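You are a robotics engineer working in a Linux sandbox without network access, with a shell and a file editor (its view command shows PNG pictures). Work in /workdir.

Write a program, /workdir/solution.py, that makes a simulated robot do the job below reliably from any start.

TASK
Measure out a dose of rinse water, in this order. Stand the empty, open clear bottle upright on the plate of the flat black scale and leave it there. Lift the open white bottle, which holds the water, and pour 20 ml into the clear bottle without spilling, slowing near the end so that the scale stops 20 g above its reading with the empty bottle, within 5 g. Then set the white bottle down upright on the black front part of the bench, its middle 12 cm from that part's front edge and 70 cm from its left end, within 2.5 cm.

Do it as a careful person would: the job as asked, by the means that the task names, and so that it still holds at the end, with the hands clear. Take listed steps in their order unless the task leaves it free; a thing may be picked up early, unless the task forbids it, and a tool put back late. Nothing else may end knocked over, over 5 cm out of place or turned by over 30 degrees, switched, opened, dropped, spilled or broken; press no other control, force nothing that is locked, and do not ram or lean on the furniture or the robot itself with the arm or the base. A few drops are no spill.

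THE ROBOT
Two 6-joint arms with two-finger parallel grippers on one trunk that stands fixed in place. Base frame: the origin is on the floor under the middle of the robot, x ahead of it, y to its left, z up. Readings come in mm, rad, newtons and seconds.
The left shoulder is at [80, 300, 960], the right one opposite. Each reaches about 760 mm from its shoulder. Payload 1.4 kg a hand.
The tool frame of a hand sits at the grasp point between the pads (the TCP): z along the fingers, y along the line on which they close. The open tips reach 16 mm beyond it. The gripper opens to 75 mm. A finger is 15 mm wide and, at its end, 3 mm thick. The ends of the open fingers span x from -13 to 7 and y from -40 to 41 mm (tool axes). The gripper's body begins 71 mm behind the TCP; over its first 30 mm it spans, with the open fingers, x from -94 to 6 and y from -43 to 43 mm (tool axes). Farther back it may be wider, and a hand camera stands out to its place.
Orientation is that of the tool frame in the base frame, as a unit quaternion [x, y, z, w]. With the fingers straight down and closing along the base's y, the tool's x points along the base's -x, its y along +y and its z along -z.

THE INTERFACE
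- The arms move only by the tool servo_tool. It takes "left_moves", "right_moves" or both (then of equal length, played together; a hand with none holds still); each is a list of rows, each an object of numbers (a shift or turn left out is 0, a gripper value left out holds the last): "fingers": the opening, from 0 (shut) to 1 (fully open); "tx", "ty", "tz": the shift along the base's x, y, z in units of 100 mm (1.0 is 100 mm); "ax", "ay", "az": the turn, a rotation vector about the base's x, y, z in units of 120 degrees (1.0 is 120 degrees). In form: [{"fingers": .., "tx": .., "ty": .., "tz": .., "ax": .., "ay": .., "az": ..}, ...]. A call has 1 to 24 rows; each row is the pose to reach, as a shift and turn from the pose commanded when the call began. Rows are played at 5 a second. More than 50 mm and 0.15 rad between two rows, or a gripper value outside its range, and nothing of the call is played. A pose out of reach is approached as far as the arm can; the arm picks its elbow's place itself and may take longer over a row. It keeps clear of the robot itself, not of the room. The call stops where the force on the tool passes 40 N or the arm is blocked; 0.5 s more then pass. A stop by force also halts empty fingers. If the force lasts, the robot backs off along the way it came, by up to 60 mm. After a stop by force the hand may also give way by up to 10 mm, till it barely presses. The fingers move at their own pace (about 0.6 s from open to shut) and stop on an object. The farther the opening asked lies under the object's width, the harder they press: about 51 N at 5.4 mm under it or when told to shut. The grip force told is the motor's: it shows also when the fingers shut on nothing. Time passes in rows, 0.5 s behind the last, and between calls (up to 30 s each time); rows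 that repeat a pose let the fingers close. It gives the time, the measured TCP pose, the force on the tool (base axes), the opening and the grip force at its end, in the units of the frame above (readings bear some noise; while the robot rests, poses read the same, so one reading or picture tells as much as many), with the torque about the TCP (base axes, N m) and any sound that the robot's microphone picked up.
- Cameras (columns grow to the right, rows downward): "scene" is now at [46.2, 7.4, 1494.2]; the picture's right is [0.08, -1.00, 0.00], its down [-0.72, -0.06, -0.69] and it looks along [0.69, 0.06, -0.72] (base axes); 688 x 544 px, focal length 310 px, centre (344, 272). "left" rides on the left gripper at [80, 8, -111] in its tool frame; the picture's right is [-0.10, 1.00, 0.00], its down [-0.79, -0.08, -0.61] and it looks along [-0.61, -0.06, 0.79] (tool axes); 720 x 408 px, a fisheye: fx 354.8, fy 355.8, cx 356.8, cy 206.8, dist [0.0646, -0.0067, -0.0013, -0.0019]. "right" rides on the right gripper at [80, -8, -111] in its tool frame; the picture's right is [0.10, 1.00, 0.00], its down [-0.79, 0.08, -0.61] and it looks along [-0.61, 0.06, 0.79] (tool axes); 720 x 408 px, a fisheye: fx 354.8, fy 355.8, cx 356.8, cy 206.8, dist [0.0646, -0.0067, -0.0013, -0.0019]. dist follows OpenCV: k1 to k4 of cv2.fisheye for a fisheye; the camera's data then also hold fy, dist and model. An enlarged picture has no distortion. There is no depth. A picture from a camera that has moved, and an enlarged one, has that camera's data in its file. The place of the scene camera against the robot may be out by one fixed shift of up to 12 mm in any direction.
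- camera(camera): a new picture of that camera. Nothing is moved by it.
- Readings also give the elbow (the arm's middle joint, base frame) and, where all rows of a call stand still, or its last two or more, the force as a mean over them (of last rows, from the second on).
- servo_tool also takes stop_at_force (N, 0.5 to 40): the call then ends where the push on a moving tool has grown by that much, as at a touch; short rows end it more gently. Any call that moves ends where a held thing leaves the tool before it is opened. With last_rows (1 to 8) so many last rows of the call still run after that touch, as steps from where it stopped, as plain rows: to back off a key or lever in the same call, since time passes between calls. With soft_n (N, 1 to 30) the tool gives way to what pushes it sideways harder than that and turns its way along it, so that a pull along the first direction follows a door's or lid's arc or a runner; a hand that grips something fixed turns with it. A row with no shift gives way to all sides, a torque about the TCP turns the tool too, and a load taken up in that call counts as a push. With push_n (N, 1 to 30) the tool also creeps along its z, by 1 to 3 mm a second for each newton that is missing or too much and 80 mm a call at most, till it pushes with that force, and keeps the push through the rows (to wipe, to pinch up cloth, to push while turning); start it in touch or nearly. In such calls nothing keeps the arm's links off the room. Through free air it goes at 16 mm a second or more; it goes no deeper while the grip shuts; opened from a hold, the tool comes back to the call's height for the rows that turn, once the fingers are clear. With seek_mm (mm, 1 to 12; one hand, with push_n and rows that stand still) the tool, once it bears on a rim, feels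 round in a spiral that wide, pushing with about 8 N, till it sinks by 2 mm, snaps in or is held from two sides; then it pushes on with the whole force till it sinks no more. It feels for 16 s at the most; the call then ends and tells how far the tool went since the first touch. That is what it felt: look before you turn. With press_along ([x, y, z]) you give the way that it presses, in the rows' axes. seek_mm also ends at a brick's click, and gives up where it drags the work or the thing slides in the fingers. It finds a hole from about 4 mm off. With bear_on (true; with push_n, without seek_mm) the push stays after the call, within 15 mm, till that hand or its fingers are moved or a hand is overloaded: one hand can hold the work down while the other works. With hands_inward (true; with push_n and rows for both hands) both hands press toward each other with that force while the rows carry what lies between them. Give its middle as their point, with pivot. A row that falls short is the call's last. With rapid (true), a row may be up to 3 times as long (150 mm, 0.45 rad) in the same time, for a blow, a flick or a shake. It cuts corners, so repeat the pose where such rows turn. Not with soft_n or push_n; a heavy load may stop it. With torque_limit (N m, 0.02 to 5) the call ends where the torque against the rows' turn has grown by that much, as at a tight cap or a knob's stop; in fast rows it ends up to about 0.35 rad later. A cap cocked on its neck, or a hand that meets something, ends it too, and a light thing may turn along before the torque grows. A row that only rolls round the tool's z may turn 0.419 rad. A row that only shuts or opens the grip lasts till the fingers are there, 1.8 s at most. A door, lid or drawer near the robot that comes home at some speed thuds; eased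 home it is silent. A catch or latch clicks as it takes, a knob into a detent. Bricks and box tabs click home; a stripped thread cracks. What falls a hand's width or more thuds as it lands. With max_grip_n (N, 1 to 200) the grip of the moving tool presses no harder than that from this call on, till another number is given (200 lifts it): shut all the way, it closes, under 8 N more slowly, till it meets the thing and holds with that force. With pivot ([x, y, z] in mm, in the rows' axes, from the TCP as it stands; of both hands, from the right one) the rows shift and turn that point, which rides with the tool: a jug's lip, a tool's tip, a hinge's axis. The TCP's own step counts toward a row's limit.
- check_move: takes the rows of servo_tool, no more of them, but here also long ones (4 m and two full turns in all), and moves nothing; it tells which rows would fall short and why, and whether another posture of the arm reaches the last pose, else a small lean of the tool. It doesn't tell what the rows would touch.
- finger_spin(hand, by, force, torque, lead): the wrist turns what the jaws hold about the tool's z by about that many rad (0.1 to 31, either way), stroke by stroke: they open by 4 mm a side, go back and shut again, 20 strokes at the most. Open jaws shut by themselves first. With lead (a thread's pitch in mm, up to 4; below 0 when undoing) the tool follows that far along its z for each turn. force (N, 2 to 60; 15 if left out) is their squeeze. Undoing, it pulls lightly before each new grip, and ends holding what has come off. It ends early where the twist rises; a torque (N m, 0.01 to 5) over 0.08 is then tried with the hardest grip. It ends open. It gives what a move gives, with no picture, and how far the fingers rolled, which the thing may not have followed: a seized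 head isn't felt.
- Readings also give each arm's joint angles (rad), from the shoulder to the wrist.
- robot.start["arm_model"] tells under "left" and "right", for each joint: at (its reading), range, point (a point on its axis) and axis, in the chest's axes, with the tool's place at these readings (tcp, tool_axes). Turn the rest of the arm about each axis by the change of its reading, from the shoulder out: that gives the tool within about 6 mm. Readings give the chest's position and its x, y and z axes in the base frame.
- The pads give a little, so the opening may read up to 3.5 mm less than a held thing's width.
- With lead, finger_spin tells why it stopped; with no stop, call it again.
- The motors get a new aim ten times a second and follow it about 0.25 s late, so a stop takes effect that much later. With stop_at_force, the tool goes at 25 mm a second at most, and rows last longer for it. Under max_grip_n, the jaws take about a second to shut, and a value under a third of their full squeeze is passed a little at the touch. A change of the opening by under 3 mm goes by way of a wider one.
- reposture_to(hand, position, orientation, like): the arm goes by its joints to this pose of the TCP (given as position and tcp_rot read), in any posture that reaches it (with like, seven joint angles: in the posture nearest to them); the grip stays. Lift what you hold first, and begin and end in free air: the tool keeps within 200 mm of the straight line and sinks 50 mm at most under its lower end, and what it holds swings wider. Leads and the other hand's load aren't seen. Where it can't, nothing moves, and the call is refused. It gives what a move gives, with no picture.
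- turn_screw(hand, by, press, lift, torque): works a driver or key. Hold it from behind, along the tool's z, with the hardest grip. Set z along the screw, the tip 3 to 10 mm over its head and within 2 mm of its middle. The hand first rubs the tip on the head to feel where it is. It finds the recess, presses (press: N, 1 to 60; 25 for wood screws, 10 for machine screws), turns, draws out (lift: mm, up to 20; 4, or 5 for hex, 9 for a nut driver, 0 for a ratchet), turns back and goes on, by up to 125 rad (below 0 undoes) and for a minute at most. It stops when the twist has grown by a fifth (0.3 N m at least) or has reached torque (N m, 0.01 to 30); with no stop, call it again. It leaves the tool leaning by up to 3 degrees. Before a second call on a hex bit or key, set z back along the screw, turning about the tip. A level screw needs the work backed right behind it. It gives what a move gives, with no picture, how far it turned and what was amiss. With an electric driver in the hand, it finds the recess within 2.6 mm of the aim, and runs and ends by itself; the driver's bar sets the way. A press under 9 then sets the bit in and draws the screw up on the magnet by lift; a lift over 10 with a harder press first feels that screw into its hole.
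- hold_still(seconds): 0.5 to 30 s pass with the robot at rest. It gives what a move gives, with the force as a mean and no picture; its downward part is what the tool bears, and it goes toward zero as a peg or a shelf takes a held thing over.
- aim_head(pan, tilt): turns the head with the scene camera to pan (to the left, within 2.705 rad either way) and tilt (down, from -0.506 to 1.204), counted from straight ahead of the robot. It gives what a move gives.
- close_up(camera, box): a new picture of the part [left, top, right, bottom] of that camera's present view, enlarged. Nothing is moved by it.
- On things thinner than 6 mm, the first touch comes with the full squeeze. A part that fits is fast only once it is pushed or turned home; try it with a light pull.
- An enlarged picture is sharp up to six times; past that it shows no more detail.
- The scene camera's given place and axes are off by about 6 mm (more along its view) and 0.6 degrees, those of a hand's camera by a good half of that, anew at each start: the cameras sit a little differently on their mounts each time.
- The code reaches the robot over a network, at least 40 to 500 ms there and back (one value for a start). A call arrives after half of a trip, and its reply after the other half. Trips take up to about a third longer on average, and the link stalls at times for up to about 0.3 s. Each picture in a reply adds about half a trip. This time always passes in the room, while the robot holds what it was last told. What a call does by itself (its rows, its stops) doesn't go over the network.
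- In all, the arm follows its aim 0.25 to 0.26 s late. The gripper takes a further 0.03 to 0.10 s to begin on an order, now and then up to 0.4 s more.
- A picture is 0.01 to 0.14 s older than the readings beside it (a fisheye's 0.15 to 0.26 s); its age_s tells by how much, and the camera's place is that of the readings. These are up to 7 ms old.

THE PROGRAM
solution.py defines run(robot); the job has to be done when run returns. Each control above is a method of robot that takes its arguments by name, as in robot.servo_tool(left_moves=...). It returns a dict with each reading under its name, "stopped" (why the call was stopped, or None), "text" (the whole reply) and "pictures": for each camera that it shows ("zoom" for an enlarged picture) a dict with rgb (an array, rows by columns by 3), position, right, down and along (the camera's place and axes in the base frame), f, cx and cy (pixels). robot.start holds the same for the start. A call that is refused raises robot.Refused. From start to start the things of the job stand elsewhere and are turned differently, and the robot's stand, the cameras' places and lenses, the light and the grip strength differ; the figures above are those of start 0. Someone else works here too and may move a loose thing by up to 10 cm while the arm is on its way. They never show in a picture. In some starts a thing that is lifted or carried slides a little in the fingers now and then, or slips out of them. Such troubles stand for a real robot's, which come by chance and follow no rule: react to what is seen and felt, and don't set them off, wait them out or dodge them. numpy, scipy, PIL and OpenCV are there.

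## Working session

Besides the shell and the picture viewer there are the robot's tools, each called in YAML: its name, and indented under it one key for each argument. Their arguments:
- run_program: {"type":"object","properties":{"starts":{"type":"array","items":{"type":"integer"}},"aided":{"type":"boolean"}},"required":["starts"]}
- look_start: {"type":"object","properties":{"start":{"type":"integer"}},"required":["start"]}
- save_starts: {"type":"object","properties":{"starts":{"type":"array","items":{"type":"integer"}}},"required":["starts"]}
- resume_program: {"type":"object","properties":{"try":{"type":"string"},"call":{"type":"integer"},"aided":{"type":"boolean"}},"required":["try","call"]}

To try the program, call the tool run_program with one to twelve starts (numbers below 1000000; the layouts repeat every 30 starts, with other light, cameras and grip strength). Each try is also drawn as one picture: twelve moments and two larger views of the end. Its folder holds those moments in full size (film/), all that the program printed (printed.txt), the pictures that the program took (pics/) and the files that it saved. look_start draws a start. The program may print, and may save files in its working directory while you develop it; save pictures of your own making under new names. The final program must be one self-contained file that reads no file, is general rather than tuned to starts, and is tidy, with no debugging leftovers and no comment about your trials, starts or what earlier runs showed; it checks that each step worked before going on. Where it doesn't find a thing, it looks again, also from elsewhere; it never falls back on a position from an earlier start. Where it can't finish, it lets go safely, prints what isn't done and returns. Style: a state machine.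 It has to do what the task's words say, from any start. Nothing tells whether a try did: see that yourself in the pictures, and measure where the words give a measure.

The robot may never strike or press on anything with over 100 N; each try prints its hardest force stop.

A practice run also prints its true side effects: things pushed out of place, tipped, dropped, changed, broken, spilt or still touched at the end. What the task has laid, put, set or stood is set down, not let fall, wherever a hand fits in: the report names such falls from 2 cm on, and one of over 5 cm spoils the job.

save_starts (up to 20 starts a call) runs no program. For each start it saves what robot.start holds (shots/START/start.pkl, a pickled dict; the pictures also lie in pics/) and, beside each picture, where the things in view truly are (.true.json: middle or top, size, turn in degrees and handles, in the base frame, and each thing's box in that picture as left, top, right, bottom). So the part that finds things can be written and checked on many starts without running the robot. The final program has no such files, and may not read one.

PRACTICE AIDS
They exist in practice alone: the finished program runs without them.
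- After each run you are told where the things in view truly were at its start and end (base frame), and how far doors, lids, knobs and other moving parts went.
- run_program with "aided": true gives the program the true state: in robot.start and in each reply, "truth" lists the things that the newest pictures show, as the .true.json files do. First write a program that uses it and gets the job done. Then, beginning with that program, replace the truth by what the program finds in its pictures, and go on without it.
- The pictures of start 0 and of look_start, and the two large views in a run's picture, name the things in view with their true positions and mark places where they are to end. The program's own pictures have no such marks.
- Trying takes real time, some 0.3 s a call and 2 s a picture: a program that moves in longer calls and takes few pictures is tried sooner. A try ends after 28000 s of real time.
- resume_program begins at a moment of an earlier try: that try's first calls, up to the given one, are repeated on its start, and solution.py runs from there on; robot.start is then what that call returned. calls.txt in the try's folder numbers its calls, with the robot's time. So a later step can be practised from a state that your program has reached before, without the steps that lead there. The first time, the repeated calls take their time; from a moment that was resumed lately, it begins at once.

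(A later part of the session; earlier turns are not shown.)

```bash
cd /workdir; cat src/a_base.py src/b1_scale.py
```

```text
"""Measure out a dose of rinse water on a scale.

The left hand stands the clear bottle on the scale and then watches its mouth. The right hand
pours from the white bottle while the head's camera reads the display, and sets that bottle down
at its goal. Things are found by fitting their outlines to the edges in the pictures.
"""

from enum import Enum, auto

import cv2
import numpy as np
from scipy.spatial.transform import Rotation

UP = np.array([0.0, 0.0, 1.0])

# Sizes of the things of the job, in mm.
BENCH_Z = 760.0
PLATE_Z = 778.0
BENCH_LENGTH = 1200.0
BLACK_DEPTHS = (274.0, 260.0)  # of the front part: at its left end, and at its right end up to the mat
DISPLAY_SIZE = (24.4, 60.5)

# What the task asks for.
DOSE, DOSE_TOLERANCE = 20.0, 5.0
GOAL_FROM_FRONT = 120.0
GOAL_FROM_LEFT = 700.0


class Setback(Exception):
    """A step did not work, but it may after tidying up and looking again."""


class Failure(Exception):
    """A step did not work, and trying again would do harm."""


# ---------------------------------------------------------------- geometry

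def unit(v):
    return v / np.linalg.norm(v, axis=-1, keepdims=True)


def turn(vector):
    """The rotation matrix of a rotation vector."""
    return Rotation.from_rotvec(vector).as_matrix()


def turn_between(start, end):
    """The rotation vector that takes one orientation to another."""
    return Rotation.from_matrix(end @ start.T).as_rotvec()


def heading(degrees):
    a = np.radians(degrees)
    return np.array([np.cos(a), np.sin(a), 0.0])


def bearing(vector):
    return float(np.degrees(np.arctan2(vector[1], vector[0])))


def hand_axes(azimuth, pitch):
    """Tool axes for fingers that point along an azimuth, pitched down, and close level."""
    p = np.radians(pitch)
    z = heading(azimuth) * np.cos(p) - UP * np.sin(p)
    y = heading(azimuth + 90)
    return np.column_stack([np.cross(y, z), y, z])


class Picture:
    """A picture with its camera."""

    def __init__(self, data):
        self.rgb = np.asarray(data["rgb"])
        self.height, self.width = self.rgb.shape[:2]
        self.origin = np.array(data["position"], float)
        rows = np.array([data["right"], data["down"], data["along"]], float)
        self.axes = Rotation.from_matrix(rows).as_matrix()
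        self.focal = np.array([data["f"], data.get("fy", data["f"])], float)
        self.centre = np.array([data["cx"], data["cy"]], float) - 0.5
        self.fisheye = data["dist"] if data.get("model") == "fisheye" else None
        self.seen = np.ones((self.height, self.width), np.float32)

    def project(self, points):
        local = (np.asarray(points, float) - self.origin) @ self.axes.T
        if self.fisheye is None:
            return self.centre + self.focal * local[..., :2] / np.maximum(local[..., 2:], 1.0)
        off = np.maximum(np.linalg.norm(local[..., :2], axis=-1, keepdims=True), 1e-9)
        angle = np.arctan2(off, local[..., 2:])
        bent = angle * (1 + sum(k * angle ** (2 * i + 2) for i, k in enumerate(self.fisheye)))
        return self.centre + self.focal * local[..., :2] / off * bent

    def on_level(self, pixels, z):
        """Where the rays through pixels meet the level plane at height z."""
        flat = (np.asarray(pixels, float) - self.centre) / self.focal
        rays = np.concatenate([flat, np.ones_like(flat[..., :1])], axis=-1) @ self.axes
        return self.origin + rays * (z - self.origin[2]) / rays[..., 2:]

    def contains(self, pixels, margin=0):
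        return np.all((pixels >= margin) & (pixels <= np.array([self.width, self.height]) - 1 - margin), axis=-1)

    def hide(self, corners, margin):
        """Leave what lies within a polygon, and so many mm round it, out of all fitting."""
        border = np.linspace(corners, np.roll(corners, -1, axis=0), 6, axis=1).reshape(-1, 3)
        polygon = np.clip(self.project(border), -8000, 8000).astype(np.int32)
        cv2.fillPoly(self.seen, [polygon], 0)
        cv2.polylines(self.seen, [polygon], True, 0, max(1, int(2 * margin * self.pixels_per_mm(border))))

    def pixels_per_mm(self, points):
        return self.focal[0] / np.linalg.norm(points - self.origin, axis=-1).mean()

    def grey(self):
        return cv2.cvtColor(self.rgb, cv2.COLOR_RGB2GRAY).astype(np.float32)


def sample(image, pixels):
    """The image's values at an array of (column, row) places."""
    flat = np.asarray(pixels, np.float32).reshape(-1, 2)
    count = len(flat)
    flat = np.concatenate([flat, np.zeros((-count % 1024, 2), np.float32)]).reshape(-1, 1024, 2)
    values = cv2.remap(image, flat, None, cv2.INTER_LINEAR, borderMode=cv2.BORDER_REPLICATE)
    return values.reshape(-1, *image.shape[2:])[:count].reshape(*np.shape(pixels)[:-1], *image.shape[2:])


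# ---------------------------------------------------------------- the scale

def top_view(picture, image, middle, half, step, z, yaw=0.0):
    """The level z seen from above, far side up, and the place of each of its pixels."""
    ahead, aside = np.mgrid[half[0]:-half[0]:-step, half[1]:-half[1]:-step]
    places = [*middle[:2], z] + ahead[..., None] * heading(yaw) + aside[..., None] * heading(yaw + 90)
    return sample(image, picture.project(places)), places


def find_display(picture, middle, half, step):
    """The middle and the turn of the scale's display, a bright oblong on a dark plate, or None."""
    grey = picture.grey()
    view, places = top_view(picture, grey, middle, half, step, PLATE_Z)
    view[~picture.contains(picture.project(places))] = 0
    window = np.ones((int(40 / step) | 1,) * 2, np.uint8)
    bright, dark = cv2.dilate(view, window), cv2.erode(view, window)
    lit = ((view > (bright + dark) / 2) & (bright > 1.7 * dark + 30)).astype(np.uint8)
    best, found = 7.0, None
    for contour in cv2.findContours(lit, cv2.RETR_LIST, cv2.CHAIN_APPROX_NONE)[0]:
        rim = places[contour[:, 0, 1], contour[:, 0, 0], :2].astype(np.float32)
        centre, size, angle = cv2.minAreaRect(rim)
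        misfit = np.abs(np.sort(size) + step - DISPLAY_SIZE).max()
        filled = cv2.contourArea(cv2.convexHull(rim)) > 0.8 * size[0] * size[1]
        if misfit < best and filled:
            yaw = (angle + (90 if size[0] < size[1] else 180)) % 180 - 90
            patch = top_view(picture, grey, centre, (20, 42), 1.0, PLATE_Z, yaw)[0]
            frame = np.concatenate([patch[0], patch[-1], patch[:, 0], patch[:, -1]])
            if np.percentile(frame, 75) < 0.55 * np.median(patch[10:-10, 14:-14]):
                best, found = misfit, (np.array([*centre, PLATE_Z]), yaw)
    return found


def oval(y, wide, high):
    a = np.linspace(0, 2 * np.pi, 25)
    square = (np.abs(np.cos(a)) ** 2.4 + np.abs(np.sin(a)) ** 2.4) ** (1 / 2.4)
    return np.column_stack([wide * np.cos(a) / square, y + high * np.sin(a) / square])


SIX = [(3.4, -4.7), (2.3, -6.1), (0.3, -6.5), (-2.4, -5.2), (-3.6, -2), (-3.6, 2), (-2.6, 5.3), (0.2, 6.5),
       (2.9, 5.3), (3.8, 2.5), (2.9, -0.2), (0.4, -1.2), (-3.3, 0.6)]
FIGURES = [  # the strokes of 0 to 9, in mm from a figure's middle
    [oval(0, 3.8, 6.5)],
    [[(-3.2, -3.6), (0.8, -6.3), (0.8, 6.3)], [(-3.2, 6.4), (4.2, 6.4)]],
    [[(-3.6, -3.9), (-2.6, -5.6), (0, -6.4), (2.7, -5.6), (3.6, -3.2), (2.6, -0.8), (-2.4, 3.6), (-3.9, 6.3), (4, 6.3)]],
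    [[(-3.6, -4.1), (-2.5, -5.7), (0, -6.4), (2.6, -5.6), (3.5, -3.4), (2.5, -1.2), (-0.6, -0.3), (2.8, 0.6),
      (3.9, 3), (2.8, 5.5), (0, 6.4), (-2.8, 5.6), (-3.9, 3.8)]],
    [[(2.3, 6.4), (2.3, -6.3), (1.4, -6.3), (-4.5, 3.2), (4.6, 3.2)]],
    [[(3.4, -6.3), (-2.9, -6.3), (-3.3, -0.4), (0.3, -1.6), (3, -0.4), (4, 2.4), (3, 5.3), (0, 6.4), (-2.6, 5.7), (-3.8, 4.1)]],
    [SIX],
    [[(-3.9, -6.3), (3.9, -6.3), (0.4, -0.3), (-1.2, 6.4)]],
    [oval(-3.4, 3.5, 3.1), oval(3.1, 3.9, 3.4)],
    [-np.array(SIX)],
]


def read_display(picture, centre, yaw):
    """The grams that the display shows, or None where they cannot be made out."""
    step, pitch = 0.25, 12.1
    view = top_view(picture, picture.grey(), centre, np.array(DISPLAY_SIZE) / 2, step, PLATE_Z, yaw)[0]
    paper = float(np.percentile(view, 80))
    view = cv2.GaussianBlur(cv2.copyMakeBorder(view[3:, 3:-3], 11, 0, 23, 3, cv2.BORDER_CONSTANT, value=paper), None, 1.5)
    likeness = []
    for strokes in FIGURES:
        figure = np.full((67, 47), 255, np.uint8)
        lines = [np.round((np.array(s) / step + (23, 33)) * 16).astype(np.int32) for s in strokes]
        cv2.polylines(figure, lines, False, 0, 10, cv2.LINE_AA, 4)
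        figure = cv2.GaussianBlur(figure.astype(np.float32), None, 2.0)
        likeness.append(cv2.matchTemplate(view, figure, cv2.TM_CCOEFF_NORMED)[8:23].max(axis=0))
    likeness = np.array(likeness)
    for count in (3, 2, 1):
        middles = DISPLAY_SIZE[1] / 2 - 3.7 - pitch * count / 2 + pitch * np.arange(count)
        cells = np.array([likeness[:, max(0, c - 5):c + 6].max(axis=1) for c in (middles / step - 3).astype(int)])
        if cells.max(axis=1).min() > 0.75:
            return int("".join(map(str, cells.argmax(axis=1))))
    return None
```

```bash
cd /workdir; cat src/d_things.py
```

```text
# ---------------------------------------------------------------- the things of the job

class Scale:
    """The scale, known by its display."""

    def __init__(self, link):
        self.link = link
        self.centre, self.yaw = None, 0.0

    def find(self, picture):
        found = find_display(picture, (550, 0), (280, 420), 1.0)
        if found is None:
            raise Setback("the scale is not to be seen")
        self.centre, self.yaw = found

    def spot(self):
        """The place on the plate for the clear bottle."""
        return self.centre + 80 * heading(self.yaw) - 15 * heading(self.yaw + 90)

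    def read(self):
        for _ in range(3):
            picture = self.link.close_up("scene", self.centre, 70)
            found = find_display(picture, self.centre, (55, 70), 0.5)
            if found is not None:
                self.centre, self.yaw = found
                grams = read_display(picture, *found)
                if grams is not None:
                    return grams
        raise Setback("the scale's display cannot be read")

    def read_at_rest(self):
        """The mean of three readings in a row that agree."""
        readings = []
        for _ in range(10):
            self.link.wait(0.5)
            readings = [*readings[-2:], self.read()]
            if len(readings) == 3 and np.ptp(readings) <= 2:
                return float(np.mean(readings))
        raise Setback("the scale does not come to rest")


class Bottle:
    """A bottle together with the arm that handles it."""

    LOOKS = ((160, 55, 10), (110, 25, 5), (62, 0, 0))  # mm short of the grip, mm higher, degrees steeper

    def __init__(self, link, name, shape, side, grip_height, pitch, short, squeeze, weight):
        self.link, self.name, self.shape, self.arm = link, name, shape, link.arms[side]
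        self.grip_height, self.pitch, self.short = grip_height, pitch, short
        self.squeeze, self.weight = squeeze, weight
        self.foot = None  # where it stands, or stood last, by the head's camera
        self.offset = np.zeros(3)  # from there to where it stands by its arm's readings
        self.held = False
        self.foot_in_hand = self.axes_at_grip = None

    def look_for(self, middle, spread, other=None):
        """Its foot as the head's camera sees it, up to about twice the spread from a place, or None."""
        box = np.array([(x, y, z) for x in (-2, 2) for y in (-2, 2) for z in (0, 1)])
        picture = self.link.close_up("scene", middle + box * (spread, spread, self.shape.height), 45)
        if other is not None:
            other.hide_in(picture, 4)
        freedoms = [*across_floor(picture, middle, spread, 1.2 * spread), slide(15 * unit(middle - picture.origin))]
        foot, _, quality = self.shape.fit(picture, middle, UP, freedoms, 4, 1)
        needed = self.shape.sure * np.interp(spread, (25, 85), (0.8, 1))  # a narrow search meets fewer chance matches
        return picture.on_level(picture.project(foot), middle[2]) if quality > needed else None

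    def scout(self, middle, spread, other=None):
        """Search with the hand's camera from above, and let the head's look closely where that has found it."""
        azimuth = bearing(middle - self.arm.base)
        reach = max(np.linalg.norm((middle - self.arm.base)[:2]) - 220, 270)
        self.arm.travel((self.arm.base + reach * heading(azimuth)) * [1, 1, 0] + 1020 * UP, hand_axes(azimuth, 72))
        picture = self.link.look(self.arm.side)
        hide_gripper(picture, *self.arm.pose())
        if other is not None:
            other.hide_in(picture, 25)
        freedoms = [*across_floor(picture, middle, spread, spread), slide(8 * UP), *leaning(picture, 2, picture.origin)]
        foot, _, quality = self.shape.fit(picture, middle, UP, freedoms, 5, 1.5)
        self.arm.park()
        if quality < self.shape.sure:
            return None
        return self.look_for(picture.on_level(picture.project(foot), middle[2]), 25, other)

    def hide_in(self, picture, margin):
        picture.hide(self.foot + np.outer((10, self.shape.height - 30), UP), self.shape.radius + margin)

    def confirm(self):
        """Check with the head's camera that it still stands where it stood."""
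        foot = self.look_for(self.foot, 12)
        if foot is None:
            raise Setback(f"the {self.name} is no longer where it was")
        self.foot = foot

    def sight(self, spread):
        """Find it with the hand's camera. As it stands upright, it also tells how the hand truly leans."""
        picture = self.link.look(self.arm.side)
        place, axes = self.arm.pose()
        hide_gripper(picture, place, axes)
        expected = self.foot + self.offset
        freedoms = [*across_floor(picture, expected, spread, spread), slide(min(spread / 2, 8) * UP),
                    *leaning(picture, min(spread / 5, 4), place - 80 * axes[:, 2])]
        foot, up, quality = self.shape.fit(picture, expected, UP, freedoms, 3, 0.5)
        if quality < 0.55:
            raise Setback(f"the {self.arm.side} hand does not see the {self.name} where it should be")
        upright = turn(np.cross(up, UP))
        self.arm.correct(upright)
        self.offset = place + upright @ (foot - place) - self.foot

    def grip_pose(self, short, higher=0, steeper=0):
        """A pose on the way to the grip, pitched more where the wrist cannot bend far enough."""
        foot = self.foot + self.offset
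        azimuth = bearing(foot - self.arm.base)
        place = foot + (self.grip_height + higher) * UP - short * heading(azimuth)
        for more in range(0, 22, 2):
            axes = hand_axes(azimuth, self.pitch + steeper + more)
            if self.arm.reaches(place, axes):
                return place, axes
        raise Setback(f"the {self.name} is out of reach")

    def advance(self, short):
        """Go on toward the grip without working the wrist, whose play would throw the fingers sideways."""
        place, axes = self.arm.pose()
        foot = self.foot + self.offset
        azimuth = bearing(foot - self.arm.base)
        axes = turn(UP * np.radians(azimuth - bearing(place - self.arm.base))) @ axes
        self.arm.move(foot + self.grip_height * UP - short * heading(azimuth), axes, speed=50)

    def off_centre(self):
        """Look again, and tell how far it stands aside of the fingers' way."""
        before = self.offset
        self.sight(8)
        if np.linalg.norm(self.offset - before) > 15:
            raise Setback(f"the {self.name} has moved")
        place = self.arm.pose()[0]
        return abs((self.foot + self.offset - place) @ heading(bearing(place - self.arm.base) + 90))

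    def approach(self):
        """Bring the open fingers round it, looking again and again on the way."""
        arm = self.arm
        arm.travel(*self.grip_pose(*self.LOOKS[0]))
        place, axes = arm.pose()
        arm.slip -= axes.T @ find_fingers(self.link.look(arm.side), place, axes)
        self.confirm()
        self.sight(20)
        for look in self.LOOKS[1:]:
            arm.move(*self.grip_pose(*look), speed=80)
            self.off_centre()
        for _ in range(4):
            self.advance(28)
            if self.off_centre() < 2:
                break
        self.advance(self.short)

    def pick_up(self):
        self.approach()
        self.held = True
        self.arm.grip(0.0, max_grip_n=self.squeeze)
        place, axes = self.arm.pose()
        foot = self.foot + self.offset
        foot -= axes[:, 1] * (axes[:, 1] @ (foot + self.grip_height * UP - place))
        self.foot_in_hand, self.axes_at_grip = axes.T @ (foot - place), axes
        self.arm.weight_at = self.in_hand(60)
        self.check_hold()
        self.arm.follow([(place + height * UP, axes) for height in range(4)], weight=self.weight)
        self.arm.move(place + 50 * UP, axes, speed=60)
        self.check_hold()

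    def in_hand(self, height):
        """A point on its axis, in tool axes."""
        return self.foot_in_hand + height * self.axes_at_grip.T @ UP

    def in_fingers(self):
        return -7 < self.arm.reading("gripper_width") - 2 * self.shape.radius < 2

    def check_hold(self):
        if not self.in_fingers():
            raise Setback(f"the {self.name} is not in the fingers")

    def upright(self, azimuth):
        """The tool axes that hold it upright with the fingers pointing along an azimuth."""
        return turn(UP * np.radians(azimuth - bearing(self.axes_at_grip[:, 2]))) @ self.axes_at_grip

    def landing_pose(self, spot, azimuth):
        axes = self.upright(azimuth)
        return spot + self.offset - axes @ self.foot_in_hand, axes

    def carry_over(self, spot, azimuth):
        """Carry it over a spot, high enough to clear it even after sliding in the fingers."""
        place, axes = self.landing_pose(spot, azimuth)
        self.arm.settle(place + 36 * UP, axes, within=4, speed=100)
        self.check_hold()

    def set_down(self, spot, azimuth):
        """Set it down from over a spot, let go and draw the fingers back."""
        self.arm.touch_down(*self.landing_pose(spot, azimuth))
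        place, axes = self.arm.pose()
        self.foot, self.offset = spot, place + axes @ self.foot_in_hand - spot
        self.let_go()
        self.arm.move(place - 50 * heading(azimuth) + 25 * UP, turn(0.1 * heading(azimuth + 90)) @ axes, speed=50)

    def let_go(self):
        self.arm.grip(1.0)
        self.held, self.arm.weight = False, 0.0

    def put_back(self):
        """Stand it where it was picked up, or just open the fingers if it is no longer in them."""
        if self.in_fingers():
            azimuth = bearing(self.axes_at_grip[:, 2])
            self.carry_over(self.foot, azimuth)
            self.set_down(self.foot, azimuth)
        else:
            self.let_go()


class Spout:
    """The white bottle's lip, led over the clear bottle's mouth while the left hand's camera watches both."""

    AXIS = 38  # the azimuth that the bottle is tilted about
    LIP_RADIUS = 11.0
    VIEWS = (-35, -57)  # the azimuths that the left hand looks along
    # For each tilt: how many mm the lip is short of the mouth's middle, and how many over it.
    # A trickle clings to the neck and falls behind the lip, so the lip ends low and past the middle.
    TILTS = (0, 30, 55, 62, 68, 72, 75, 78)
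    SHORT = (120, 70, 32, 9, 5, 2.5, 0.5, -0.5)
    OVER = (30, 35, 20, 24, 17, 13, 10.5, 9.5)

    def __init__(self, link, clear, white):
        self.link, self.clear, self.white = link, clear, white
        self.view = self.VIEWS[0]
        self.target = None  # the clear bottle's mouth by the right arm's readings
        self.tilt, self.raised = 0.0, 0.0

    def watch(self, view):
        """Bring the left hand's camera level with the clear bottle's mouth and find the bottle from there."""
        clear, self.view = self.clear, view
        mouth = clear.foot + clear.offset + clear.shape.height * UP
        pose = mouth - 145 * heading(view) - 15 * UP, hand_axes(view, 41)
        if np.linalg.norm(clear.arm.pose()[0] - pose[0]) > 200:
            clear.arm.travel(*pose)
        else:
            clear.arm.move(*pose)
        clear.sight(14)

    def pose(self, tilt):
        """The right hand's pose for a tilt. The hand also goes round the bottle, to stay within its reach."""
        white, toward = self.white, heading(self.AXIS + 90)
        lean = turn(-np.radians(tilt) * heading(self.AXIS))
        azimuth = np.interp(tilt, (0, 30, 55, 67), (bearing(self.target - white.arm.base) - 6, *(self.AXIS + np.array([3, 19, 27]))))
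        axes = lean @ white.upright(azimuth)
        lip = self.target - np.interp(tilt, self.TILTS, self.SHORT) * toward + (np.interp(tilt, self.TILTS, self.OVER) + self.raised) * UP
        return lip - self.LIP_RADIUS * lean @ toward - axes @ white.in_hand(white.shape.height), axes

    def mouth(self, place, axes):
        return place + axes @ self.white.in_hand(self.white.shape.height)

    def bring(self):
        """Carry the white bottle, upright, to the side of the clear one."""
        self.target = self.clear.foot + self.white.offset + self.clear.shape.height * UP
        self.white.arm.move(*self.pose(0), speed=100)
        self.white.check_hold()

    def tilt_to(self, tilt, degrees_a_row=3.0):
        rows = max(2, int(abs(tilt - self.tilt) / degrees_a_row) + 1)
        tilts, self.tilt = np.linspace(self.tilt, tilt, rows + 1)[1:], tilt
        try:
            self.white.arm.follow([self.pose(t) for t in tilts])
        except Setback:
            up = self.white.arm.pose()[1] @ self.white.axes_at_grip.T @ UP
            self.tilt = float(np.degrees(np.arccos(np.clip(up[2], -1, 1))))
            raise
        self.white.check_hold()

    def cut(self):
        """Tilt back to stop the flow. The joints' play lets the lip slip forward then, so it is also drawn back."""
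        self.target = self.target - 5 * heading(self.AXIS + 90) + 3 * UP
        self.tilt_to(63)

    def steady(self):
        """Correct until the readings have the lip where it should be."""
        for _ in range(2):
            miss = self.mouth(*self.white.arm.pose()) - self.mouth(*self.pose(self.tilt))
            if np.linalg.norm(miss * [1, 1, 0.7]) < 2.0:
                break
            self.tilt_to(self.tilt)

    def glance(self, spread):
        """What one picture tells of the white mouth's true place: the directions it can judge, and the error in them."""
        clear = self.clear
        foot = clear.foot + clear.offset
        mouth = foot + clear.shape.height * UP
        place, axes = self.white.arm.pose()
        up = axes @ self.white.axes_at_grip.T @ UP
        expected = mouth + self.mouth(place, axes) - self.target
        picture = self.link.close_up("left", [mouth - 20 * UP, expected], 22 + 1.5 * spread)
        ray = unit(expected - picture.origin)
        side = unit(np.cross(UP, ray))
        found, _, quality = clear.shape.fit(picture, foot, UP, [slide(1.5 * side), slide(1.5 * UP)], 1.0, 0.3)
        if quality < 0.25:
            raise Setback("the clear bottle's mouth is not where it was")
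        freedoms = [*(slide(spread * a) for a in np.eye(3)), *(swing(picture, a, 3, expected) for a in (side, unit(np.cross(side, up))))]
        ring, _, quality = WHITE_MOUTH.fit(picture, expected, up, freedoms, 1.5, 0.3)
        if quality < WHITE_MOUTH.sure:
            raise Setback("the white bottle's mouth is not to be seen")
        judged = np.eye(3) - np.outer(ray, ray)
        return judged, judged @ (ring - expected - (found - foot))

    def measure(self, spread):
        """Find the white mouth's true place from both views, and aim anew."""
        first = self.glance(spread)
        self.watch(sum(self.VIEWS) - self.view)
        second = self.glance(spread)
        self.target = self.target - np.linalg.solve(first[0] + second[0] + 0.002 * np.eye(3), first[1] + second[1])

    def track(self):
        """Follow a slow drift of the lip from one view. False where it has jumped instead."""
        error = self.glance(5)[1]
        if np.linalg.norm(error) > 3.0:
            return False
        self.target = self.target - error
        return True
```

```bash
cd /workdir; cat src/e_job.py
```

```text
# ---------------------------------------------------------------- the job

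class State(Enum):
    SURVEY = auto()
    FETCH_CLEAR = auto()
    PLACE_CLEAR = auto()
    TARE = auto()
    FETCH_WHITE = auto()
    BRING = auto()
    AIM = auto()
    POUR = auto()
    WEIGH = auto()
    PLACE_WHITE = auto()
    RECOVER = auto()
    DONE = auto()


class Job:
    """The state machine: each state is the method of its name, and returns the next state."""

    MAX_SETBACKS = 7
    HEAD_POSES = ((0.0, 0.9), (0.2, 0.75), (-0.2, 0.75), (0.0, 1.05))
    LOADED = 15  # grams from which something stands on the plate
    SAFE_TILT, LAST_TILT = 72.0, 92.0  # degrees at which no water runs yet, and beyond which none is tried for
    GRAMS_A_DEGREE = 12.0
    FLOW_SECONDS = 5.0  # at a fixed tilt the flow dies down within about this time

    def __init__(self, robot):
        self.link = Link(robot)
        self.scale = Scale(self.link)
        self.clear = Bottle(self.link, "clear bottle", CLEAR_BOTTLE, "left", grip_height=110, pitch=35, short=0, squeeze=20, weight=0.37)
        self.white = Bottle(self.link, "white bottle", WHITE_BOTTLE, "right", grip_height=76, pitch=18, short=4, squeeze=35, weight=2.85)
        self.spout = Spout(self.link, self.clear, self.white)
        self.goal = self.empty = None
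        self.poured, self.dosed = 0.0, False
        self.flow_tilt = self.SAFE_TILT
        self.setbacks = 0

    def run(self):
        state = State.SURVEY
        while state is not State.DONE:
            try:
                state = getattr(self, state.name.lower())()
            except (Setback, Failure) as problem:
                print(f"{state.name}: {problem}")
                self.setbacks += 1
                if isinstance(problem, Failure) or self.setbacks > self.MAX_SETBACKS:
                    return self.give_up()
                state = State.RECOVER
        print(f"Poured {self.poured:.0f} g; the white bottle stands {self.off_goal():.0f} mm from its goal.")
        if abs(self.poured - DOSE) > DOSE_TOLERANCE:
            print("Not done: the dose is not within its tolerance.")

    def off_goal(self):
        return np.linalg.norm(self.white.foot - self.goal)

    def survey(self):
        """Look at everything with the hands out of the way, and decide what is left to do."""
        for arm in self.link.arms.values():
            arm.park()
        for turns_left, (pan, tilt) in zip(range(len(self.HEAD_POSES))[::-1], self.HEAD_POSES):
            self.link.call("aim_head", pan=pan, tilt=tilt)
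            try:
                loaded = self.find_things()
                break
            except Setback:
                if not turns_left:
                    raise
        if not loaded or np.linalg.norm(self.clear.foot - self.scale.spot()) > 45:
            return State.FETCH_CLEAR
        if not self.dosed:
            return State.TARE
        self.poured = self.scale.read_at_rest() - self.empty
        if self.off_goal() > 12:
            self.check_progress("the white bottle stands off its goal")
            return State.FETCH_WHITE
        return State.DONE

    def check_progress(self, problem):
        print(problem)
        self.setbacks += 1
        if self.setbacks > self.MAX_SETBACKS:
            raise Failure(problem)

    def find_things(self):
        """Find the goal, the scale and both bottles; tell whether the clear one is on the plate."""
        picture = self.link.look("scene")
        self.goal = find_goal(picture)
        if self.goal is None:
            raise Setback("the bench's edges are not to be seen")
        self.scale.find(picture)
        loaded = self.scale.read() >= self.LOADED
        beside = self.scale.spot() * [1, 1, 0] + BENCH_Z * UP
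        right, left = [beside + (0, y, 0) for y in (-180, -330)], [beside + (0, y, 0) for y in (210, 360)]
        # The two outlines are much alike, so the bottle that is found first is hidden from the other's search.
        if loaded:
            self.search(self.clear, [self.scale.spot()], 35)
            self.search(self.white, right, 85, self.clear)
        else:
            self.search(self.white, right, 85)
            self.search(self.clear, left, 85, self.white)
        return loaded

    def search(self, bottle, middles, spread, other=None):
        for look in (bottle.look_for, bottle.scout):
            for middle in middles:
                foot = look(middle, spread, other)
                if foot is not None:
                    bottle.foot = foot
                    return
        raise Setback(f"the {bottle.name} is not to be seen")

    def fetch_clear(self):
        self.clear.pick_up()
        return State.PLACE_CLEAR

    def place_clear(self):
        for _ in range(3):
            self.scale.read()
            spot = self.scale.spot()
            self.clear.carry_over(spot, Spout.VIEWS[0])
            self.scale.read()
            if np.linalg.norm(self.scale.spot() - spot) < 10:
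                self.clear.set_down(spot, Spout.VIEWS[0])
                return State.TARE
        raise Setback("the scale does not stay in its place")

    def tare(self):
        """Check that the clear bottle stands on the plate, and note the reading with it empty."""
        self.spout.watch(Spout.VIEWS[0])
        grams = self.scale.read_at_rest()
        if grams < self.LOADED:
            raise Setback("the clear bottle does not weigh on the scale")
        if self.empty is None:
            self.empty = grams
        return State.FETCH_WHITE

    def fetch_white(self):
        self.white.pick_up()
        return State.PLACE_WHITE if self.dosed else State.BRING

    def bring(self):
        """Bring the white bottle's mouth, half tilted, into the left camera's view, well clear of the other bottle."""
        self.clear.confirm()
        self.spout.watch(self.spout.view)
        self.spout.bring()
        self.spout.tilt_to(55)
        self.spout.measure(10)
        return State.AIM

    def aim(self):
        """Tilt it as far as no water runs, with its lip over the clear bottle's mouth."""
        for tilt in (63, 68, self.SAFE_TILT):
            self.spout.tilt_to(tilt, 2.0)
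            if tilt == self.SAFE_TILT or not self.spout.track():
                self.spout.measure(6)
        return State.POUR

    def pour(self):
        """Tilt on in small steps, each only when the flow would die down short of the dose, and then cut it."""
        spout, history = self.spout, []
        spout.tilt_to(max(spout.tilt, self.flow_tilt - 1.5), 1.0)
        spout.steady()
        stepped = self.link.readings["clock"]
        while True:
            self.poured = self.scale.read() - self.empty
            now = self.link.readings["clock"]
            history = [*(h for h in history[:-1] if h[0] > now - 3.5), *history[-1:], (now, self.poured)]
            rate = max(0.0, np.polyfit(*np.transpose(history), 1)[0]) if len(history) > 1 else 0.0
            if self.poured + 0.8 * rate >= DOSE:
                break
            missing = DOSE + 2 - self.poured - rate * self.FLOW_SECONDS
            if missing < 1 or (self.poured > 2 and now - stepped < 2.5):
                self.link.wait(0.5)
                continue
            if spout.tilt >= self.LAST_TILT:
                raise Failure("the scale shows too little water, however far the bottle is tilted")
            spout.tilt_to(spout.tilt + np.clip(missing / self.GRAMS_A_DEGREE, 0.2, 0.5))
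            stepped = self.link.readings["clock"]
            spout.steady()
            if self.poured < DOSE / 2 and rate < 0.7 and not spout.track():
                break
        self.flow_tilt = spout.tilt
        spout.cut()
        return State.WEIGH

    def weigh(self):
        """Let the scale come to rest, and either pour on or right the bottle."""
        at_cut, self.poured = self.poured, self.scale.read_at_rest() - self.empty
        if self.poured < DOSE - 2.5:
            self.check_progress("the pour was cut short")
            if at_cut > self.poured + 5:  # the bottles have touched
                self.spout.raised += 2
            return State.AIM
        self.dosed = True
        self.spout.tilt_to(0)
        return State.PLACE_WHITE

    def place_white(self):
        azimuth = bearing(self.goal - self.white.arm.base)
        self.white.carry_over(self.goal, azimuth)
        self.white.set_down(self.goal, azimuth)
        return State.SURVEY

    def recover(self):
        """Right the white bottle and empty both hands."""
        if self.spout.tilt > 0 and self.white.in_fingers():
            self.spout.tilt_to(0)
        self.spout.tilt = 0.0
        for bottle in (self.white, self.clear):
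            if bottle.held:
                bottle.put_back()
        return State.SURVEY

    def give_up(self):
        try:
            self.recover()
            for arm in self.link.arms.values():
                arm.park()
        except Setback as problem:
            print(f"The hands could not be cleared: {problem}")
        steps = ["stand the clear bottle on the scale"] * (self.empty is None) + ["pour the dose"] * (not self.dosed)
        print("Not done:", ", ".join([*steps, "set the white bottle down at its goal"]))


def run(robot):
    Job(robot).run()
```

```bash
cd /workdir; cat src/b2_fit.py src/b3_see.py
```

```text
# ---------------------------------------------------------------- fitting outlines
#
# An outline is an array of marks. Each mark is a point on an edge and the direction across
# that edge toward its brighter side. A freedom is a way in which the outline may lie off its
# expected place: a shift and a turn about the camera, each as large as is usual.

def edge_image(picture, blur):
    """The sharp part of the brightness slope, measured against the slopes nearby; nought where nothing is seen."""
    seen = picture.seen
    smooth = cv2.GaussianBlur(picture.rgb[..., 1] * seen, None, blur) / (cv2.GaussianBlur(seen, None, blur) + 1e-4)
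    slope = np.dstack([cv2.Sobel(smooth, -1, 1, 0), cv2.Sobel(smooth, -1, 0, 1)]) * (seen * blur / 8)[..., None]
    power, broad = (slope ** 2).sum(axis=2), cv2.GaussianBlur(slope, None, 2.5 * blur + 2)
    sharp = np.clip(1 - (slope * broad).sum(axis=2) / (power + 1e-3), 0, 1)
    edges = slope * (1.3 * sharp * seen / np.sqrt(cv2.GaussianBlur(power, None, 1.5 * blur) + 4.0))[..., None]
    return np.pad(edges[1:-1, 1:-1], ((1, 1), (1, 1), (0, 0)))


def fit_outline(picture, outline, freedoms, coarse, fine):
    """The turn and shift that lay an outline best on the picture's edges, and how well (about 0 to 1).

    outline(eye) gives the marks as seen from eye. Many guesses are bred side by side while the
    picture's blur goes down from coarse to fine, both in mm at the outline."""
    random = np.random.default_rng(0)
    freedoms, eye = np.array(freedoms), picture.origin
    size = len(freedoms)

    def motions(guesses):
        twists = guesses @ freedoms
        rotations = turn(twists[:, 3:])
        return rotations, eye + np.einsum("nij,nj->ni", rotations, twists[:, :3] - eye)

    def pixels(guesses, points):
        rotations, shifts = motions(guesses)
        return picture.project(points @ rotations.transpose(0, 2, 1) + shifts[:, None])

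    def agreement(guesses):
        return np.maximum(np.einsum("nmk,mk->nm", sample(edges, pixels(guesses, points)), across), -0.3)

    def best_of(broods):
        flat = broods.reshape(-1, size)
        merits = (agreement(flat).mean(axis=1) - 0.008 * (flat ** 2).sum(axis=1)).reshape(broods.shape[:2])
        return broods[np.arange(len(broods)), merits.argmax(axis=1)][np.argsort(-merits.max(axis=1))]

    guesses = np.zeros((1, size))
    for stage, blur in enumerate(np.geomspace(coarse, fine, 5)):
        (rotation,), (shift,) = motions(guesses[:1])
        marks = outline(rotation.T @ (eye - shift))[::3 if stage == 0 else 1]
        points, at = marks[:, 0], pixels(guesses[:1], marks[:, 0])[0]
        across = unit(pixels(guesses[:1], points + 0.1 * marks[:, 1])[0] - at)
        blur = max(0.8, blur * picture.pixels_per_mm(points @ rotation.T + shift))
        edges = edge_image(picture, blur)
        effect = ((pixels(guesses[0] + 0.01 * np.eye(size), points) - at) * across).sum(axis=2) / (0.01 * blur)
        stride = np.linalg.cholesky(np.linalg.inv(effect @ effect.T / len(points) + np.eye(size))).T
        if stage == 0:
            guesses = best_of(random.uniform(-2.2, 2.2, (60, int(np.clip(2 / np.linalg.det(stride), 10, 400)), size)))
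        alike = np.linalg.norm((guesses[:, None] - guesses) @ np.linalg.inv(stride), axis=2) < 1.0
        guesses = guesses[~np.triu(alike, 1).any(axis=0)][:(60, 24, 10, 4, 2)[stage]]
        for scatter in (0.8, 0.5, 0.3) if stage < 4 else np.geomspace(0.6, 0.05, 8):
            steps = random.normal(0, scatter, (len(guesses), size * (4 + 3 * stage), size)) @ stride
            steps[:, 0] = 0
            guesses = best_of(guesses[:, None] + steps)
    (rotation,), (shift,) = motions(guesses[:1])
    at = pixels(guesses[:1], points)[0]
    in_view = (picture.contains(at) * sample(picture.seen, at)).sum()
    return rotation, shift, float(agreement(guesses[:1]).sum() / max(in_view, 0.3 * len(points)))


def slide(shift):
    return np.concatenate([shift, np.zeros(3)])


def swing(picture, axis, degrees, pivot):
    rotation = axis * np.radians(degrees)
    return np.concatenate([np.cross(rotation, picture.origin - pivot), rotation])


def line_marks(start, end, brighter, count):
    points = np.linspace(start, end, 2 * count + 1)[1::2]
    return np.stack([points, np.broadcast_to(brighter, points.shape)], axis=1)


def around(radius, height, angle):
    return np.column_stack(np.broadcast_arrays(radius * np.cos(angle), radius * np.sin(angle), height))


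class Shape:
    """A round thing: its profile as (radius, height) and its bright rings as (inner, outer, height).

    A fit whose quality passes `sure` is beyond what other things reach by chance."""

    def __init__(self, profile, rings, sure, spacing=3.0):
        self.profile, self.rings, self.sure, self.spacing = np.array(profile, float), rings, sure, spacing
        self.height, self.radius = self.profile[-1, 1], self.profile[:, 0].max()

    def outline(self, foot, up, eye):
        """The marks of the thing's edges, seen from eye."""
        level = (eye - foot) @ up
        toward = eye - foot - level * up
        distance = np.linalg.norm(toward)

        def spread(low, high, length):
            return np.linspace(low, high, 2 * int(round(length / self.spacing)) + 1)[1::2]

        def grazing(radius, height, lean):
            return np.arccos(np.clip((radius + np.tan(lean) * (height - level)) / distance, -1, 1))

        def arc(radius, height, angle, brighter):
            points = around(radius, height, angle)
            across = unit(np.cross(points - (distance, 0, level), around(1, 0, angle + np.pi / 2)))
            return np.stack([points, across * np.sign((across * brighter).sum(axis=1, keepdims=True))], axis=1)

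        steps = np.diff(self.profile, axis=0)
        leans = [-1.57, *np.arctan2(-steps[:, 0], steps[:, 1]), 1.57]
        marks = []
        for corner, step, lean in zip(self.profile, steps, leans[1:]):
            radius, height = spread(corner, corner + step, np.linalg.norm(step)).T
            angle = grazing(radius, height, lean)
            side = np.stack([around(radius, height, angle), -around(np.cos(lean), np.sin(lean), angle)], axis=1)
            marks.append(side[np.abs(np.cos(angle)) < 0.95])
        for (radius, height), below, above in zip(self.profile, leans, leans[1:]):
            first, last = grazing(radius, height, below), grazing(radius, height, max(above, below))
            angle, lean = spread(first, last, radius * abs(last - first)), (below + above) / 2
            marks.append(arc(radius, height, angle, -around(np.cos(lean), np.sin(lean), angle)))
        for inner, outer, height in self.rings:
            for radius, sign in ((inner, 1), (outer, -1)):
                angle = spread(0, np.pi, 0.6 * np.pi * radius)
                marks.append(arc(radius, height, angle, around(sign, 0, angle)))
        marks = np.concatenate(marks)
        marks = np.concatenate([marks, marks * [1, -1, 1]]) @ [toward / distance, np.cross(up, toward / distance), up]
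        marks[:, 0] += foot
        return marks

    def fit(self, picture, foot, up, freedoms, coarse, fine):
        """The foot and the axis that fit the picture best, and how well."""
        rotation, shift, quality = fit_outline(picture, lambda eye: self.outline(foot, up, eye), freedoms, coarse, fine)
        return rotation @ foot + shift, rotation @ up, quality


# ---------------------------------------------------------------- seeing the things

CLEAR_BOTTLE = Shape([(30.2, 0.4), (33.2, 4.7), (33.2, 138.8), (31.5, 147.6), (25.5, 155.4), (12.3, 162.3), (12.3, 179.8)],
                     [(19.4, 24, 2.5), (29.1, 32.7, 4.8)], sure=0.53)
WHITE_BOTTLE = Shape([(31.5, 0), (34.3, 3), (34.3, 104), (28.1, 121.6), (12.5, 133.8), (12.5, 150)], [], sure=0.66)
WHITE_MOUTH = Shape([(0, 0)], [(11.2, 12.4, 0)], sure=0.6, spacing=0.7)

# An open finger's outline as the hand's camera sees it, and the gripper's body, in tool axes.
FINGER = np.array([(-36, 37.5, -28.8), (-7.6, 37.5, 13), (6, 37.5, 16), (6, 41, 16), (6, 45, -6), (6, 62, -48), (6, 62, -59)])
GRIPPER_BODY = np.array([(6, -62, -59), (6, 62, -59), (6, 62, -110), (6, -62, -110)])


def across_floor(picture, foot, near_far, sideways):
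    """The freedoms of a round thing on a level: toward the camera, and round it."""
    reach = (foot - picture.origin) * [1, 1, 0]
    return [slide(near_far * unit(reach)), swing(picture, UP, np.degrees(sideways / np.linalg.norm(reach)), picture.origin)]


def leaning(picture, degrees, pivot):
    return [swing(picture, axis, degrees, pivot) for axis in np.eye(3)[:2]]


def find_goal(picture):
    """The goal on the black front part of the bench, measured from its front edge and left end, or None."""
    middle, left, ahead = np.array([400.0, 0.0, BENCH_Z]), heading(90), heading(0)
    corner, other = middle + BENCH_LENGTH / 2 * left, middle - BENCH_LENGTH / 2 * left
    far_corner, far_other = corner + BLACK_DEPTHS[0] * ahead, other + BLACK_DEPTHS[1] * ahead
    marks = np.concatenate([line_marks(corner, other, -ahead, 90),
                            line_marks(corner, far_corner, left, 45),
                            line_marks(other, far_other, -left, 45),
                            line_marks(far_corner, far_corner - 400 * left, ahead, 30),
                            line_marks(far_other, far_other + 500 * left, ahead, 30)])
    freedoms = [slide(70 * ahead), slide(90 * left), slide(8 * UP), swing(picture, UP, 3, middle),
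                *leaning(picture, 1.0, picture.origin)]
    rotation, shift, quality = fit_outline(picture, lambda eye: marks, freedoms, 12, 2)
    goal = rotation @ (corner + GOAL_FROM_FRONT * ahead - GOAL_FROM_LEFT * left) + shift
    return picture.on_level(picture.project(goal), BENCH_Z) if quality > 0.7 else None


def find_fingers(picture, place, axes):
    """How far the open fingers appear off their place in a picture of their camera; nought where they do not show."""
    marks = []
    for side in (1, -1):
        corners = place + FINGER * [1, side, 1] @ axes.T
        for start, end in zip(corners, corners[1:]):
            outward = side * unit(np.cross(end - start, start - picture.origin))
            marks.append(line_marks(start, end, outward, int(np.linalg.norm(end - start) / 2.2)))
    _, shift, quality = fit_outline(picture, lambda eye: np.concatenate(marks), [slide(4 * a) for a in axes.T], 2, 0.3)
    return shift if quality > 0.45 else np.zeros(3)


def hide_gripper(picture, place, axes):
    finger = np.vstack([FINGER, (-52, 37.5, -52)])
    for part in (finger, finger * [1, -1, 1], GRIPPER_BODY):
        picture.hide(place + part @ axes.T, 1.0)
```

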